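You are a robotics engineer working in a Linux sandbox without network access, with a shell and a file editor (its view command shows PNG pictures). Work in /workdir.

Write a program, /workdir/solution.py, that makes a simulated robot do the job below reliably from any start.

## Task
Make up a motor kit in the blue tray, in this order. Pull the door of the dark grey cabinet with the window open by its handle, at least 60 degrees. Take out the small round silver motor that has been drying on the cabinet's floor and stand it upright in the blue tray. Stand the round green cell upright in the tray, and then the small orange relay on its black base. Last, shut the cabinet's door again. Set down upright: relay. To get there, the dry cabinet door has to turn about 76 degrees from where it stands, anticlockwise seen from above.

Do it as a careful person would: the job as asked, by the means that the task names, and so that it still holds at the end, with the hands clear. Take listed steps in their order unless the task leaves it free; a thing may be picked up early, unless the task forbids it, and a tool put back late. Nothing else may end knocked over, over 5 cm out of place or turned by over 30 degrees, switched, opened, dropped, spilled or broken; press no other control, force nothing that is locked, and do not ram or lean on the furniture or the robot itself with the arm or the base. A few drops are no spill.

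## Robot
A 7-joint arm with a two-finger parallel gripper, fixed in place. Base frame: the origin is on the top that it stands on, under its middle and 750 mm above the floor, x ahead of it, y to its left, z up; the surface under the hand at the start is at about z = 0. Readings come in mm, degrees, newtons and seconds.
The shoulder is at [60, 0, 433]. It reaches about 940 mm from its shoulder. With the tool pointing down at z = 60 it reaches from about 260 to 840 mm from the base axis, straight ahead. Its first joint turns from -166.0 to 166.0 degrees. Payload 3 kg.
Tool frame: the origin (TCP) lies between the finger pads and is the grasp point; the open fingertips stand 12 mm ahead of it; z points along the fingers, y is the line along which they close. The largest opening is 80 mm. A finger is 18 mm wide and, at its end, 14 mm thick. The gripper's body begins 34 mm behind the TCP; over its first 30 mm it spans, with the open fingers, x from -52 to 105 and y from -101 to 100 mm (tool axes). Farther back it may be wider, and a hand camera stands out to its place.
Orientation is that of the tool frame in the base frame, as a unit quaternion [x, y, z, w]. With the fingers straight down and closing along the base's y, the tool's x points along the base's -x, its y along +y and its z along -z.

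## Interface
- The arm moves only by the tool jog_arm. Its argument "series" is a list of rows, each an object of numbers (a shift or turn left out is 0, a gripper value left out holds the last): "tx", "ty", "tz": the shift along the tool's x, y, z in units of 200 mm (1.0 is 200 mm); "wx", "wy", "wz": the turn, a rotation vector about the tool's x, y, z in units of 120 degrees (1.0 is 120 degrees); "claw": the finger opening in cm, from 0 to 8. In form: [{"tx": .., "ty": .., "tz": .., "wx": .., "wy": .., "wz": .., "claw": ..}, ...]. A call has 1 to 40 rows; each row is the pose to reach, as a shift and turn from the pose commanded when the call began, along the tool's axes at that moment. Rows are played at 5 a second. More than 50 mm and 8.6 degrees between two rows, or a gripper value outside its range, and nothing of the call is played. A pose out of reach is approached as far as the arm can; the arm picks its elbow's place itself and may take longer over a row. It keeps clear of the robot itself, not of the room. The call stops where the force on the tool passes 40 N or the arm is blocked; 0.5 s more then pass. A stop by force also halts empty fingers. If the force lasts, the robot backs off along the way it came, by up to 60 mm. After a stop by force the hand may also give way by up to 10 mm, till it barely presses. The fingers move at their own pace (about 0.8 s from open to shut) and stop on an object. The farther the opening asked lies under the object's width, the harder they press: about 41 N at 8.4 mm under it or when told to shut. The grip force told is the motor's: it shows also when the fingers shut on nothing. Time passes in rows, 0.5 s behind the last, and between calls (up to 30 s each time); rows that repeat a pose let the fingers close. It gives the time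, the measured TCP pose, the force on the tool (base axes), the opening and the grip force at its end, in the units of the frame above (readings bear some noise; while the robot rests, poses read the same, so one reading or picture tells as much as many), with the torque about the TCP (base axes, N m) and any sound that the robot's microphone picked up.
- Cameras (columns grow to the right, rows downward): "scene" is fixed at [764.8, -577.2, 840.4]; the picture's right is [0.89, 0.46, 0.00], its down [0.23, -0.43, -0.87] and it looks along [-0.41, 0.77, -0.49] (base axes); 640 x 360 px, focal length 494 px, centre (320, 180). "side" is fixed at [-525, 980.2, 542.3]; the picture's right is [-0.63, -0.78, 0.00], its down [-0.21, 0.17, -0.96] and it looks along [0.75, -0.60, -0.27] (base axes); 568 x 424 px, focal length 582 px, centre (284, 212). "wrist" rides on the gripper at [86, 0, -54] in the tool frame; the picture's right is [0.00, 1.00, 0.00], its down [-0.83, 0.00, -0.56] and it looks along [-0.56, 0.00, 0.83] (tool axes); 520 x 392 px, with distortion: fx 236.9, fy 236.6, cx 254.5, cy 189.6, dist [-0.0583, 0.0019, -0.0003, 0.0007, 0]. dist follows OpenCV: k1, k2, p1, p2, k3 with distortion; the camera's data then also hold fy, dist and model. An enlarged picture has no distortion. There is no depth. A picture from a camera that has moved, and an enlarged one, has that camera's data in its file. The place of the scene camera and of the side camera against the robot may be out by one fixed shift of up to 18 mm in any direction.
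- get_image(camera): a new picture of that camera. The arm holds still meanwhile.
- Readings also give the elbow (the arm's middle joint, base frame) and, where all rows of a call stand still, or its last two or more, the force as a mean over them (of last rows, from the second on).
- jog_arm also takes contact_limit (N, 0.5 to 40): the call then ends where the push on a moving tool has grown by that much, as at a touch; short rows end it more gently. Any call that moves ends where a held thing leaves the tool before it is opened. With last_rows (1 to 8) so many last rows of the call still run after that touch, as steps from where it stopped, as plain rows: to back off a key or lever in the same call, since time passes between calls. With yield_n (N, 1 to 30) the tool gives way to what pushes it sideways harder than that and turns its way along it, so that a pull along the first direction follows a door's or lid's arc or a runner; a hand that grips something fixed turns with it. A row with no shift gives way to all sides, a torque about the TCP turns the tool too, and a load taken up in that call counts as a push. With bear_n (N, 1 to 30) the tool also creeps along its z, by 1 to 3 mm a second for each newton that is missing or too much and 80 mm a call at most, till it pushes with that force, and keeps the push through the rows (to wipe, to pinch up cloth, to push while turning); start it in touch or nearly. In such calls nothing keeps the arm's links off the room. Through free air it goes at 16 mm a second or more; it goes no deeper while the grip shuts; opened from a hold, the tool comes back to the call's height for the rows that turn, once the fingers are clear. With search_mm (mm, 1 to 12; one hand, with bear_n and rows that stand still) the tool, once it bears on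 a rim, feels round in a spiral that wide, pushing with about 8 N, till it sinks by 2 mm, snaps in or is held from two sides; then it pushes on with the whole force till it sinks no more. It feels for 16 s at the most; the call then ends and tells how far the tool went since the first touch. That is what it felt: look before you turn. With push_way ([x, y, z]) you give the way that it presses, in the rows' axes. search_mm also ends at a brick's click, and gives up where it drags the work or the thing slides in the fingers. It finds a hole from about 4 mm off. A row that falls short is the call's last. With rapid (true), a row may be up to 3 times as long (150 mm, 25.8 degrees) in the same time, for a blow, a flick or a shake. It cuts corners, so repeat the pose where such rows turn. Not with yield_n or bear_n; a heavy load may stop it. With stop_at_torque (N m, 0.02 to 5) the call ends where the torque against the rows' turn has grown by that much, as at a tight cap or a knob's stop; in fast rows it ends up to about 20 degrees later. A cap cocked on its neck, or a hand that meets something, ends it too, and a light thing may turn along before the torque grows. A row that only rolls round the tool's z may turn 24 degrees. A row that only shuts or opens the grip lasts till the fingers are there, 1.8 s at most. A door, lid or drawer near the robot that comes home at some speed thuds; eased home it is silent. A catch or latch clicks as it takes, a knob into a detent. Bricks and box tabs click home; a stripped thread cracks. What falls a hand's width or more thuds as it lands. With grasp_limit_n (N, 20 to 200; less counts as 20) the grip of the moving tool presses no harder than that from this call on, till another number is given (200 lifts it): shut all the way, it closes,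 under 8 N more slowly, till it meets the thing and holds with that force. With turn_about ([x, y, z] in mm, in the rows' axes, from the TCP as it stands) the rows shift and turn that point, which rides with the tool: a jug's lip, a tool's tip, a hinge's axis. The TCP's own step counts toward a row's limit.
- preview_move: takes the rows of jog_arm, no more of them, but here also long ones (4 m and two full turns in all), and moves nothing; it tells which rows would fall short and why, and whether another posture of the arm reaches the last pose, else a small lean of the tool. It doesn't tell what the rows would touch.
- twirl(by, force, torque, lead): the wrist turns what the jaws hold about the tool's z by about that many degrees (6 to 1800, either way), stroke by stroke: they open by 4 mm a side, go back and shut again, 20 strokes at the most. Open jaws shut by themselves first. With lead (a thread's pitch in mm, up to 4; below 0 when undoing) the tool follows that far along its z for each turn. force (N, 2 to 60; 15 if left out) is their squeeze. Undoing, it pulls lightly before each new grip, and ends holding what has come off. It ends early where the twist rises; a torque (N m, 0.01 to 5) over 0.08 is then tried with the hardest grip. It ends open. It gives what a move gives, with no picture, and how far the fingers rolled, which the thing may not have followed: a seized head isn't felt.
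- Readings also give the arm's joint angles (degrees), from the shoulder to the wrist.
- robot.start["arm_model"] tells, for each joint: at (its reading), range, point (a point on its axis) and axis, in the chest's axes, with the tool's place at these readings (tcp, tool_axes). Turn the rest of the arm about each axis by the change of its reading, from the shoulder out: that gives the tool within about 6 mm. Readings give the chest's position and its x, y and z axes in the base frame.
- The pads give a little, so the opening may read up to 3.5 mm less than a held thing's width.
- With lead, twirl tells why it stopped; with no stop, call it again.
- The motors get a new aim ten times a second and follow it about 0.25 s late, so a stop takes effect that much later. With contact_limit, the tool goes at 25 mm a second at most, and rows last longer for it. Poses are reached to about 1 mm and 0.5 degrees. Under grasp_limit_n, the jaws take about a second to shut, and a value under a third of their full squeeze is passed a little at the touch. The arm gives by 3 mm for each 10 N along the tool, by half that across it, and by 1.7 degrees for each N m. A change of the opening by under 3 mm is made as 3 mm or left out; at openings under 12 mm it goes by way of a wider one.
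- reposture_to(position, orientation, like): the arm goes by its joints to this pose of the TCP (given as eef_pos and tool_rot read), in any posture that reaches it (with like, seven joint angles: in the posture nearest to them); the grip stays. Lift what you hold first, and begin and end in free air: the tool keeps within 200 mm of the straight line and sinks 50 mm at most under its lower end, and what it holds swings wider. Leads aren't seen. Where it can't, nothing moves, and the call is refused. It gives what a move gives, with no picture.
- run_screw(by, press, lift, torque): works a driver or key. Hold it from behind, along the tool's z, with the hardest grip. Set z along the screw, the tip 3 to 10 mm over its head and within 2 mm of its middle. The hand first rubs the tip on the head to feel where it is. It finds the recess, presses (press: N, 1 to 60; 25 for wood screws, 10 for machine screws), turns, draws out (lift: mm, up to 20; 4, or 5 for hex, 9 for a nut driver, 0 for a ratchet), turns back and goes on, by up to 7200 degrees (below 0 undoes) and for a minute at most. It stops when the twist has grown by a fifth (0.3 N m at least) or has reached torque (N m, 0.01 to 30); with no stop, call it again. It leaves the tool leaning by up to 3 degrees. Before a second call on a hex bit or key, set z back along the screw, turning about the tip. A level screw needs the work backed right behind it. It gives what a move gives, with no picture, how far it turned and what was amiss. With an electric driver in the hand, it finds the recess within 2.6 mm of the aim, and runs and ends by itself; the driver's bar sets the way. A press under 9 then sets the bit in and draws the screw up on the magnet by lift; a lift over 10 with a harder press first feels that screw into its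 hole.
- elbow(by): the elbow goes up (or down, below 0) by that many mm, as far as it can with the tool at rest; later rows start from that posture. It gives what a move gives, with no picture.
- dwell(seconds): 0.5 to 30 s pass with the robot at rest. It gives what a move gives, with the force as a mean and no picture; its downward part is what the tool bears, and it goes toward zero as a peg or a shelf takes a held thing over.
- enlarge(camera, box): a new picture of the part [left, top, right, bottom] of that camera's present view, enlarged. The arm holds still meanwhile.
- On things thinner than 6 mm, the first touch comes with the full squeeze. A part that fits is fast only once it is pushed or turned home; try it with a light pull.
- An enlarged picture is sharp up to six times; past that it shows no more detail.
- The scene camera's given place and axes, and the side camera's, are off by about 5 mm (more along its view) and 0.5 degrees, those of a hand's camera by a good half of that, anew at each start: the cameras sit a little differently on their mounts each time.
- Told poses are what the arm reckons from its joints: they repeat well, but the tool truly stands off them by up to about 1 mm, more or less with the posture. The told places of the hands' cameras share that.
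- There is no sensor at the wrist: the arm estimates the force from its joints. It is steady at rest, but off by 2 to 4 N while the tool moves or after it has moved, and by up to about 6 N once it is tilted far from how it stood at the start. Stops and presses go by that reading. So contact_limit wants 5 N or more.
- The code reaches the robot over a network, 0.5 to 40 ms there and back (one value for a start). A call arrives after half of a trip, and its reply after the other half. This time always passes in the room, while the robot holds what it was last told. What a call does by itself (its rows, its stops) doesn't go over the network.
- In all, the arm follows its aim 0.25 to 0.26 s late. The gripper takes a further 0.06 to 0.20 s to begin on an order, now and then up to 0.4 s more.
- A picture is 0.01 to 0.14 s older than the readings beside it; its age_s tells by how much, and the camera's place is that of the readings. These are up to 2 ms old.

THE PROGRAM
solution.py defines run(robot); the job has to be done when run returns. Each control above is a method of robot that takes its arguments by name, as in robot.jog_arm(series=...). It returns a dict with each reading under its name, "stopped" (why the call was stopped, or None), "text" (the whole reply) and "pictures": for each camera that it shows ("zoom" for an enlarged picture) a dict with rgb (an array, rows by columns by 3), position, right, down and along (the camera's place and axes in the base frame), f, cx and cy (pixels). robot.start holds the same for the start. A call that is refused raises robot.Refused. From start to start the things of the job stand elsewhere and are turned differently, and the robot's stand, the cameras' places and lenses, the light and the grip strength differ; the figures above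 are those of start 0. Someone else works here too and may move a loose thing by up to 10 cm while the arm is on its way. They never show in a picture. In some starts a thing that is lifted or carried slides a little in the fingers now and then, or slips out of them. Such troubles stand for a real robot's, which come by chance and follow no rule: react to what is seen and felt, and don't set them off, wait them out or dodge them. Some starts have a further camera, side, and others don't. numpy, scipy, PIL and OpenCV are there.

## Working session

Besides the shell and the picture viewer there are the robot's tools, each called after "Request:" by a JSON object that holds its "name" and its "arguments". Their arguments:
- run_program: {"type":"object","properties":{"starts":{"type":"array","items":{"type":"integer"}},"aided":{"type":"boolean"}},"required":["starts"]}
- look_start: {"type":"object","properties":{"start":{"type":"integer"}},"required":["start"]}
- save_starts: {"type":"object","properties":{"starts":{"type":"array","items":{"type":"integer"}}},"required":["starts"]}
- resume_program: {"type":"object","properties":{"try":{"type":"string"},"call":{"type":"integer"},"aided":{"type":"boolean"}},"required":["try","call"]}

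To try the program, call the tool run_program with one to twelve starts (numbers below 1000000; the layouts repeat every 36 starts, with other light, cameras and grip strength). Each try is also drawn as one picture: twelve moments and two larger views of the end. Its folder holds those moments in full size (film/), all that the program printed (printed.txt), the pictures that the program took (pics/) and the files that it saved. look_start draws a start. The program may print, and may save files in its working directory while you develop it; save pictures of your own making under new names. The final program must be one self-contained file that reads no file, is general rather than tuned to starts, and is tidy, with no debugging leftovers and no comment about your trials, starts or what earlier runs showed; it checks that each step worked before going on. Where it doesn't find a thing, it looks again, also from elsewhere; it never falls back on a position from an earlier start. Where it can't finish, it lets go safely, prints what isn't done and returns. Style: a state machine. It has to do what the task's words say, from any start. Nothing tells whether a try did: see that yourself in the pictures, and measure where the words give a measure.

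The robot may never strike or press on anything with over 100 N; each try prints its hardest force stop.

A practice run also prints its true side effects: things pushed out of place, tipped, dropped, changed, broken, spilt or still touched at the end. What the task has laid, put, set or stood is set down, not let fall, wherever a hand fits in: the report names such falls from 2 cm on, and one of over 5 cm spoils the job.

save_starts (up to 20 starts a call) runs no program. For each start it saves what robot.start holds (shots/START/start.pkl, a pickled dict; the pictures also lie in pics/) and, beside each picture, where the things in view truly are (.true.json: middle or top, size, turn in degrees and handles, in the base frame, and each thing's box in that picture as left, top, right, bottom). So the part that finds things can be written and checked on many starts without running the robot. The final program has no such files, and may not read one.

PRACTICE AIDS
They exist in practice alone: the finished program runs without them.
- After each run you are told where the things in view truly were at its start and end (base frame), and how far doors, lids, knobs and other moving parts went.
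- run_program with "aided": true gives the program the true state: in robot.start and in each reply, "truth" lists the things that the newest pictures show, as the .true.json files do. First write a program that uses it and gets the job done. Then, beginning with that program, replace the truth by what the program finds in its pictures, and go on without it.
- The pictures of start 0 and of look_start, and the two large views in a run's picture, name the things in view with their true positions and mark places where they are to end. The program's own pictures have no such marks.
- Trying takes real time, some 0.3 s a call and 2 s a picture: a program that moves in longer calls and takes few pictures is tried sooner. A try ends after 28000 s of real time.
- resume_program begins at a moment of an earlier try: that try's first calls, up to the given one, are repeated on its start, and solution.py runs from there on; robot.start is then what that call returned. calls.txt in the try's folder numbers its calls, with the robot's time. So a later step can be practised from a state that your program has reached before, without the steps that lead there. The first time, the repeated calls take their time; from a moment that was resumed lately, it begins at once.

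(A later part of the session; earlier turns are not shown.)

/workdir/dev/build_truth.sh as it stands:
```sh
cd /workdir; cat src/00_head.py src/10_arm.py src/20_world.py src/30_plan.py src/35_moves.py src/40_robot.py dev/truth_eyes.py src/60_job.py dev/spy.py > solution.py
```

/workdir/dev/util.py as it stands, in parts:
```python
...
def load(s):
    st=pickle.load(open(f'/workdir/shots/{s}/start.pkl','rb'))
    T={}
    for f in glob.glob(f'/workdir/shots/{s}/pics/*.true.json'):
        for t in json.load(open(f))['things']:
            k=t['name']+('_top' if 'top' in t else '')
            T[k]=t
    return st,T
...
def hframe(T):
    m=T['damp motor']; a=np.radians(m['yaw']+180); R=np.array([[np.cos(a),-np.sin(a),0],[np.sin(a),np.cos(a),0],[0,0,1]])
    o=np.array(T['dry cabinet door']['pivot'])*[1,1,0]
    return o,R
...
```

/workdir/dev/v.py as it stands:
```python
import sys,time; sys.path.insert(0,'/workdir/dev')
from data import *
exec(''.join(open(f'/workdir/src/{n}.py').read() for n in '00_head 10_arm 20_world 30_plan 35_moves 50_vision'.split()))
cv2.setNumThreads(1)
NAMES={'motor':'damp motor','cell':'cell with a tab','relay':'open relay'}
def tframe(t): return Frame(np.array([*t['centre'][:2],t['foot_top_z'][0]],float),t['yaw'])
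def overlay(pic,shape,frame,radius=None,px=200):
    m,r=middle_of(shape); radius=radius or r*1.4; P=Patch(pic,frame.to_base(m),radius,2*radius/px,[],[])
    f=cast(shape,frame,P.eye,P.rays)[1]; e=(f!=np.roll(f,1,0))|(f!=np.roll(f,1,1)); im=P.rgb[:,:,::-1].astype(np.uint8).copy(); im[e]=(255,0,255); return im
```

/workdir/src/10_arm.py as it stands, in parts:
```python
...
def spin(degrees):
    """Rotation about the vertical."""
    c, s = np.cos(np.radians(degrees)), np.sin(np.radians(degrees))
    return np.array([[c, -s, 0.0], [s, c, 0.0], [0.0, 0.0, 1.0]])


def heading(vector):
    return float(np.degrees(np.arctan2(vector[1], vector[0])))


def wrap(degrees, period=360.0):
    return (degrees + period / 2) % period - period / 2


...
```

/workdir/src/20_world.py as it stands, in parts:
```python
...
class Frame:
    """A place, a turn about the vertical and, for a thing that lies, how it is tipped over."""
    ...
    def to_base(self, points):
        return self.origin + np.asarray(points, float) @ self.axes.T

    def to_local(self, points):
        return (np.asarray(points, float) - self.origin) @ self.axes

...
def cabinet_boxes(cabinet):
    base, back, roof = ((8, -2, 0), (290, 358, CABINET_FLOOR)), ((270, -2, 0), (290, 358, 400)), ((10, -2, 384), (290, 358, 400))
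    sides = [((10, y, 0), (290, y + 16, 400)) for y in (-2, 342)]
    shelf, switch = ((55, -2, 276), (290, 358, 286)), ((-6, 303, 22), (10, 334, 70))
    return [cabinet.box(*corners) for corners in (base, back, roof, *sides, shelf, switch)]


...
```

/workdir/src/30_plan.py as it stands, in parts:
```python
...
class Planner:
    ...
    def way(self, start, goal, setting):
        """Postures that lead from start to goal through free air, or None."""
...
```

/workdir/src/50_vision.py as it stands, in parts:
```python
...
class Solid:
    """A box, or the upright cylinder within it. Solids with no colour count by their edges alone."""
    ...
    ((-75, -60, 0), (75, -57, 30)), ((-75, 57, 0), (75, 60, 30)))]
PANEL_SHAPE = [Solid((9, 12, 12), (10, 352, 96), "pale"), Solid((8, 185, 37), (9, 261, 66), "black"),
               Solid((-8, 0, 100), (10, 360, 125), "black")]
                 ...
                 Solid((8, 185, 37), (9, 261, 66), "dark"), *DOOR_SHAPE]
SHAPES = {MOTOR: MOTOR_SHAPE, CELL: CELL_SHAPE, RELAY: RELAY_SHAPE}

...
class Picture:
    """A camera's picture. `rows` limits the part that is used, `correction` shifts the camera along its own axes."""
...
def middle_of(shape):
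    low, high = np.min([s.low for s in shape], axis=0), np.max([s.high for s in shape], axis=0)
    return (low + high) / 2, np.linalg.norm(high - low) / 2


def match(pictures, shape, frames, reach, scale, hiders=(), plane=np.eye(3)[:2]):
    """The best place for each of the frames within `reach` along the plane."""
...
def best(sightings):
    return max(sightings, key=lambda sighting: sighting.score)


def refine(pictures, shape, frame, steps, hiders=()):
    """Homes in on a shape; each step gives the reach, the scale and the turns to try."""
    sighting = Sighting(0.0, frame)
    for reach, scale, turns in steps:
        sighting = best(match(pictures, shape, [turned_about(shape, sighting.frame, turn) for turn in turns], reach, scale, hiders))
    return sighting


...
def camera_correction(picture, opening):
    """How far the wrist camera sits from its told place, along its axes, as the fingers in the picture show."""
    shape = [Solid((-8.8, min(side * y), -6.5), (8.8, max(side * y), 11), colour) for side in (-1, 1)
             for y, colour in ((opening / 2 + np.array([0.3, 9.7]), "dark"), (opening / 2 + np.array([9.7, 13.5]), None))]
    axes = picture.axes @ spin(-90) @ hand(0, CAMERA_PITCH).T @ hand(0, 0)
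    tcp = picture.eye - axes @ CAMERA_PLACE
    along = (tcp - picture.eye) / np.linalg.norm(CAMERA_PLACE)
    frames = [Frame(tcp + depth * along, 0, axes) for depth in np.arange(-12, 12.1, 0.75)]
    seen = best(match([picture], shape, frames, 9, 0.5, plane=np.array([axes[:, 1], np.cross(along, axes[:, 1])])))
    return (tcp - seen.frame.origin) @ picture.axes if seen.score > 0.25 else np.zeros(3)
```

View /workdir/dev/a.png

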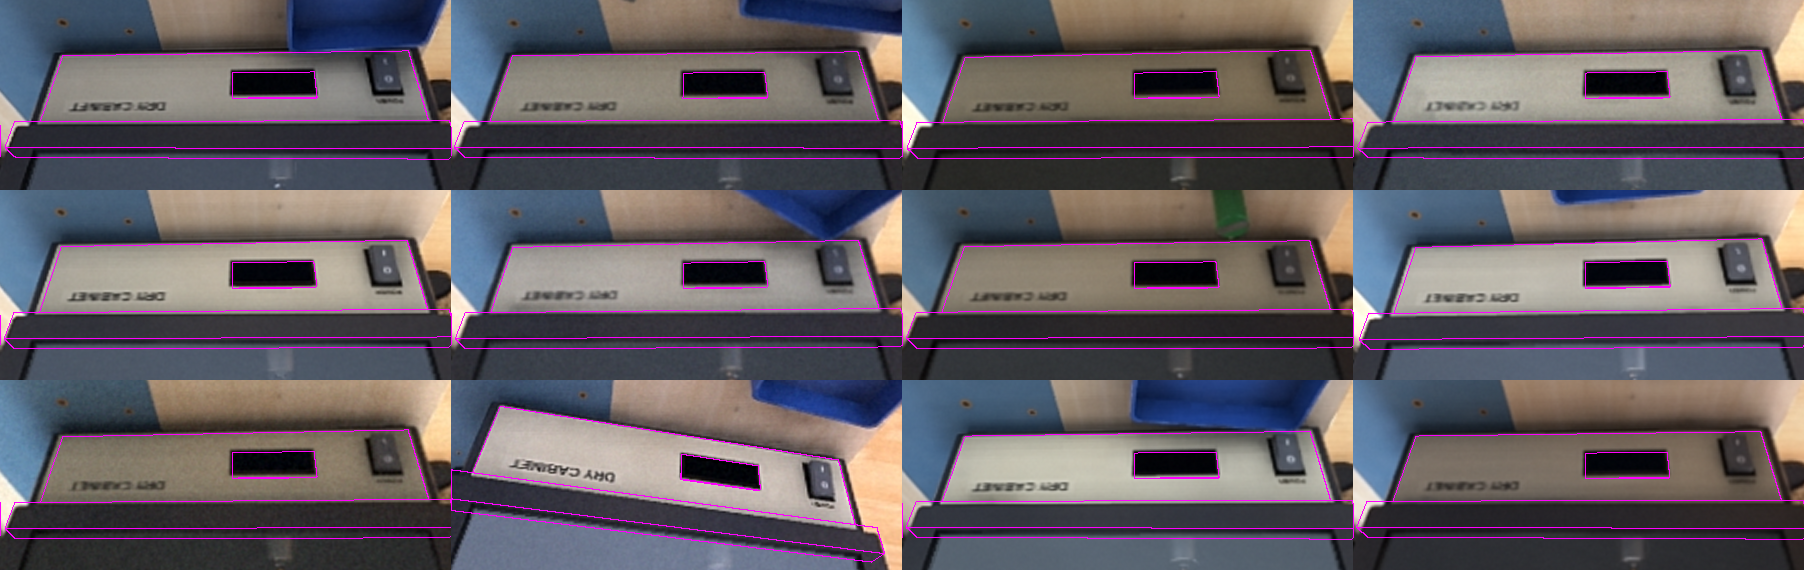

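```bash
cd /workdir && python - <<'EOF'
import re
p='src/50_vision.py'; s=open(p).read()
s=s.replace("min(side * y), -6.5), (8.8, max(side * y), 11)","min(side * y), -5.3), (8.8, max(side * y), 12.3)").replace("[0.3, 9.7]","[0, 9.4]").replace("[9.7, 13.5]","[9.4, 13.2]")
a=s.index("PANEL_SHAPE ="); b=s.index("SHAPES =")
s=s[:a]+'''PANEL_SHAPE = [Solid((10, 7, 12), (11, 347, 96), "pale"), Solid((9, 180, 36), (10, 256, 66), "black"),
               Solid((-8, -3, 100), (10, 357, 123), "black")]
DOOR_SHAPE = [Solid((-8, -3, 100), (10, 357, 400), "dark"), Solid((-8.5, 23, 125), (10.5, 331, 376), "dark")]
CABINET_SHAPE = [Solid((11, -3, 0), (291, 357, 400), "dark"), Solid((10, 7, 12), (11, 347, 96), "pale"),
                 Solid((9, 180, 36), (10, 256, 66), "dark"), *DOOR_SHAPE]
'''+s[b:]
s+='''

def locate_cabinet(pictures):
    """Searches all round the robot for a cabinet whose door is turned its way."""
    middle = middle_of(CABINET_SHAPE)[0] * [1, 1, 0]
    found = []
    for x, y in product(range(-1120, 1121, 160), repeat=2):
        if 560 < np.hypot(x, y) < 1150 and x > -400:
            yaws = heading((x, y)) + np.arange(-60, 61, 12)
            found += match(pictures, CABINET_SHAPE, [Frame([x, y, 0] - spin(yaw) @ middle, yaw) for yaw in yaws], 96, 12)
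    found.sort(key=lambda sighting: -sighting.score)
    steps = ((60, 10, range(-12, 13, 6)), (20, 6, range(-4, 5, 2)))
    return best(refine(pictures, CABINET_SHAPE, sighting.frame, steps) for sighting in found[:8])
'''
open(p,'w').write(s)
p='src/20_world.py'; s=open(p).read()
s=s.replace("((-6, 303, 22), (10, 334, 70))","((-6, 298, 22), (10, 329, 70))")
open(p,'w').write(s)
EOF
cd dev && cat > t_cab.py <<'EOF'
from v import *
C=[]
for n in map(int,sys.argv[1:]):
    st,T=load(n); o,R=hframe(T); F=Frame(o,heading(R[:,0])); t=time.time()
    c=camera_correction(Picture(st['pictures']['wrist']),st['opening']); C.append(c)
    pics=[Picture(d,250 if k=='wrist' else None) for k,d in st['pictures'].items()]
    b=locate_cabinet(pics); m=middle_of(CABINET_SHAPE)[0]
    tr=[match([p],CABINET_SHAPE,[F],24,6)[0].score for p in pics]
    e=F.to_local(b.frame.to_base(m))-m
    print(n,c,'%.2f'%(b.score*len(pics)),e[:2].round(),'%.0f'%wrap(b.frame.yaw-F.yaw),'true',' '.join('%s %.2f'%(k,v) for k,v in zip(st['pictures'],tr)),'%.0fs'%(time.time()-t),'BAD' if np.linalg.norm(e)>50 else '',flush=True)
print(np.mean(C,0),np.std(C,0))
EOF
export OMP_NUM_THREADS=1; (python t_cab.py $(seq 0 17) > /tmp/a.txt &  python t_cab.py $(seq 18 35) > /tmp/b.txt; wait); cat /tmp/a.txt /tmp/b.txt
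```

```text
0 [-1.   3.   6.9] 1.27 [5. 0.] -0 true scene 0.58 wrist 0.23 side 0.52 12s 
1 [-5.  -0.5  2.7] 1.05 [  4. -15.] 0 true scene 0.51 wrist 0.30 side 0.35 13s 
2 [2.5 4.1 0.6] 0.88 [6. 7.] -0 true scene 0.41 wrist 0.07 side 0.48 12s 
3 [-2.   1.1  6.1] 1.47 [10. 11.] -0 true scene 0.60 wrist 0.24 side 0.59 12s 
4 [-0.5  1.2  0.3] 1.16 [-8. -6.] 0 true scene 0.47 wrist 0.19 side 0.58 12s 
5 [-1.   3.2  3.5] 0.96 [-0.  8.] 1 true scene 0.35 wrist 0.08 side 0.55 12s 
6 [-2.   1.4 -0.6] 1.23 [-3. -9.] 0 true scene 0.53 wrist 0.27 side 0.57 11s 
7 [ 0.  -1.4  0.6] 1.08 [ 6. 15.] 0 true scene 0.32 wrist 0.25 side 0.56 12s 
8 [-2.5  2.1  7.3] 1.29 [6. 3.] 1 true scene 0.50 wrist 0.21 side 0.64 12s 
9 [1.  2.6 2.1] 1.15 [4. 0.] 0 true scene 0.25 wrist 0.30 side 0.62 12s 
10 [-3.   0.3  3.1] 0.75 [-5.  8.] 2 true scene 0.26 wrist 0.26 side 0.31 12s 
11 [ 0.5 -1.1  1.3] 1.33 [ -2. -13.] -1 true scene 0.61 wrist 0.21 side 0.61 12s 
12 [-3.5  0.9 -2.9] 1.50 [-10.   6.] 0 true scene 0.63 wrist 0.29 side 0.65 12s 
13 [-0.   1.5 -1.5] 1.16 [  6. -19.] -0 true scene 0.64 wrist 0.07 side 0.49 12s 
14 [ 0.  -1.1 -1.2] 1.17 [ 2. -2.] 0 true scene 0.60 wrist 0.13 side 0.46 12s 
15 [0.  2.6 4.6] 1.23 [ 6. -3.] 2 true scene 0.60 wrist 0.23 side 0.43 12s 
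16 [-1.5  1.4 -8. ] 1.43 [-5. -7.] 0 true scene 0.62 wrist 0.26 side 0.63 11s 
17 [-1.5  0.5 -2.7] 1.02 [-9.  6.] 0 true scene 0.35 wrist 0.24 side 0.57 11s 
[-1.1  1.2  1.2] [1.7 1.5 3.7]
18 [4.5 0.9 2.1] 1.24 [-1.  2.] 0 true scene 0.51 wrist 0.30 side 0.49 11s 
19 [-1.   0.6 -3.6] 1.02 [  9. -12.] -0 true scene 0.34 wrist 0.23 side 0.54 12s 
20 [-3.  -0.2  0.9] 0.87 [7. 0.] 4 true scene 0.34 wrist 0.16 side 0.45 12s 
21 [-1.   1.2 -2.2] 1.43 [ 3. -8.] 0 true scene 0.58 wrist 0.23 side 0.65 12s 
22 [-1.   0.8 -2. ] 1.14 [-2. -3.] 0 true scene 0.34 wrist 0.25 side 0.59 12s 
23 [ 2.   2.4 -4.4] 1.30 [-4. -6.] 0 true scene 0.69 wrist 0.19 side 0.55 12s 
24 [ 2.   1.7 -2.4] 1.29 [-15.  14.] -2 true scene 0.71 wrist 0.23 side 0.48 12s 
25 [-0.  -0.9  2.9] 1.27 [-7.  2.] 1 true scene 0.58 wrist 0.22 side 0.59 12s 
26 [-0.5  3.2  1. ] 1.09 [11. -5.] 0 true scene 0.32 wrist 0.26 side 0.58 12s 
27 [-1.  -2.9  4.6] 1.07 [-10.  -3.] -0 true scene 0.36 wrist 0.22 side 0.58 13s 
28 [ 3.5 -2.1 -4.8] 1.13 [16.  3.] 0 true scene 0.68 wrist 0.05 side 0.50 11s 
29 [ 0.5  0.9 -0.4] 1.02 [ 2. -6.] 0 true scene 0.54 wrist 0.13 side 0.45 12s 
30 [-1.   4.3 -0.2] 1.09 [16. -3.] -0 true scene 0.65 wrist 0.25 side 0.30 13s 
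31 [-1.  -0.3 -0.7] 0.93 [-1. -3.] -0 true scene 0.37 wrist 0.23 side 0.42 12s 
32 [0.5 2.7 1.2] 0.76 [6. 1.] 0 true scene 0.29 wrist 0.00 side 0.50 12s 
33 [-1.5  0.6 -3.6] 1.18 [-9.  0.] 1 true scene 0.58 wrist 0.22 side 0.49 12s 
34 [-2.  -1.7 -0.1] 1.14 [  4. -12.] 2 true scene 0.30 wrist 0.24 side 0.63 12s 
35 [ 1.   1.4 -5.5] 1.01 [ 9. -5.] 1 true scene 0.41 wrist 0.17 side 0.55 12s 
[ 0.1  0.7 -0.9] [1.9 1.8 2.7]
```

```bash
cd /workdir/dev && sed -i "s/for k,d in st\['pictures'\].items()\]/for k,d in st['pictures'].items() if k!='side']/" t_cab.py && export OMP_NUM_THREADS=1; (python t_cab.py $(seq 0 17) > /tmp/a.txt &  python t_cab.py $(seq 18 35) > /tmp/b.txt; wait); cat /tmp/a.txt /tmp/b.txt | sed 's/\[[^]]*\]//' | awk '{printf "%s; ", $0}' | sed 's/true//g; s/  */ /g'; echo; python t_fit.py | cut -d'|' -f1,3-
```

```text
0 0.79 [ 7. -2.] -0 scene 0.58 wrist 0.23 9s ; 1 0.70 [ 4. -13.] 0 scene 0.51 wrist 0.30 9s ; 2 0.44 [11. 15.] 0 scene 0.41 wrist 0.07 9s ; 3 0.87 [ 9. 12.] -0 scene 0.60 wrist 0.24 9s ; 4 0.63 [-6. -2.] 0 scene 0.47 wrist 0.19 9s ; 5 0.41 [ 2. 13.] 0 scene 0.35 wrist 0.08 9s ; 6 0.73 [-13. -3.] 0 scene 0.53 wrist 0.27 9s ; 7 0.57 [-2. 3.] 2 scene 0.32 wrist 0.25 9s ; 8 0.72 [7. 7.] 0 scene 0.50 wrist 0.21 9s ; 9 0.54 [-4. -2.] -2 scene 0.25 wrist 0.30 8s ; 10 0.44 [-2. -2.] -8 scene 0.26 wrist 0.26 8s ; 11 0.79 [ 4. -20.] 0 scene 0.61 wrist 0.21 9s ; 12 0.88 [-9. 3.] 0 scene 0.63 wrist 0.29 8s ; 13 0.68 [ 5. -19.] 2 scene 0.64 wrist 0.07 8s ; 14 0.72 [ 5. -2.] 0 scene 0.60 wrist 0.13 8s ; 15 0.79 [ 6. -3.] 0 scene 0.60 wrist 0.23 9s ; 16 0.85 [-3. -7.] 0 scene 0.62 wrist 0.26 8s ; 17 0.51 [-8. 5.] 0 scene 0.35 wrist 0.24 8s ; [1.7 1.5 3.7]; 18 0.78 [-1. 7.] -0 scene 0.51 wrist 0.30 9s ; 19 0.49 [11. -3.] 0 scene 0.34 wrist 0.23 9s ; 20 0.48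 [ 7. -7.] 0 scene 0.34 wrist 0.16 9s ; 21 0.81 [-1. -5.] 0 scene 0.58 wrist 0.23 9s ; 22 0.59 [-6. 0.] 1 scene 0.34 wrist 0.25 9s ; 23 0.77 [-12. -8.] 2 scene 0.69 wrist 0.19 9s ; 24 0.90 [-18. 6.] -1 scene 0.71 wrist 0.23 9s ; 25 0.73 [ 3. 13.] 0 scene 0.58 wrist 0.22 9s ; 26 0.51 [12. -5.] -0 scene 0.32 wrist 0.26 9s ; 27 0.55 [-8. -4.] 6 scene 0.36 wrist 0.22 9s ; 28 0.73 [26. 7.] 0 scene 0.68 wrist 0.05 8s ; 29 0.67 [-1. -4.] -0 scene 0.54 wrist 0.13 8s ; 30 0.80 [16. -2.] -0 scene 0.65 wrist 0.25 9s ; 31 0.55 [ 9. -7.] -2 scene 0.37 wrist 0.23 9s ; 32 0.31 [ 16. 237.] -8 scene 0.29 wrist 0.00 8s BAD; 33 0.73 [-12. -1.] 1 scene 0.58 wrist 0.22 8s ; 34 0.52 [ 9. -13.] 2 scene 0.30 wrist 0.24 9s ; 35 0.54 [11. -3.] 0 scene 0.41 wrist 0.17 8s ; [1.9 1.8 2.7]; 
36 [-0.  -0.9  0.4] | 0.57 [ 3.3 -2.4  0. ] -0.4 | motor 0.56 r-1.3 f-1.8 0 | cell 0.67 r-2.0 f-0.7 0 | relay 0.71 r0.1 f-2.0 0
38 [-1.5  2.7  1.2] | 0.54 [2.2 0.9 0. ] 0.0 | motor 0.62 r-0.7 f-4.0 0 | cell 0.67 r1.4 f-0.9 0
40 [1.  2.9 0.4] | 0.52 [0.4 1.3 0. ] -0.0 | motor 0.66 r-0.1 f-2.4 0 | cell 0.56 r0.7 f-0.6 0 | relay 0.72 r0.2 f0.5 0
45 [ 0.5  0.2 -0.9] | 0.53 [-1.   1.2  0. ] 0.3 | motor 0.52 r-1.4 f-0.3 0 | cell 0.63 r-0.6 f-0.5 0 | relay 0.68 r-0.2 f-0.2 2
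51 [-5.5  0.8 -2. ] | 0.54 [2.  0.2 0. ] -0.3 | motor 0.54 r0.4 f-2.1 0 | cell 0.71 r-1.0 f-1.8 0 | relay 0.73 r-0.3 f-2.0 0
52 [-2.5  3.5 -5.7] | 0.50 [-0.1  3.1  0. ] -0.3 | motor 0.55 r-0.4 f-0.0 0 | cell 0.59 r0.4 f0.3 0
54 [-2.   2.1  2.3] | 0.52 [3.4 0.4 0. ] -0.6 | motor 0.60 r-0.7 f-2.1 0 | cell 0.70 r-0.6 f-0.8 0 | relay 0.73 r-0.9 f-0.5 0
59 [-1.   0.  -4.9] | 0.49 [ 3.3 -2.2  0. ] 0.0 | motor 0.61 r-0.9 f-3.8 0 | cell 0.63 r-0.3 f-1.4 0 | relay 0.71 r0.6 f-2.5 0
60 [-0.   0.3  3.1] | 0.52 [4.4 1.6 0. ] -0.7 | motor 0.64 r-0.3 f-0.6 0 | cell 0.56 r0.5 f0.5 0 | relay 0.67 r-0.3 f-1.8 0
63 [ 0.5  2.1 -0.1] | 0.48 [0.3 0.9 0. ] -0.3 | motor 0.55 r0.5 f-3.0 0 | cell 0.65 r0.2 f0.5 0 | relay 0.71 r0.7 f-1.0 0
64 [1.5 0.1 6.5] | 0.51 [3.3 0.2 0. ] -0.6 | motor 0.52 r-0.4 f-0.5 0
67 [ 1.  -0.3  6.7] | 0.55 [-2.   0.4  0. ] 0.0 | motor 0.64 r-2.0 f-0.3 0 | cell 0.43 r0.2 f1.1 0
```

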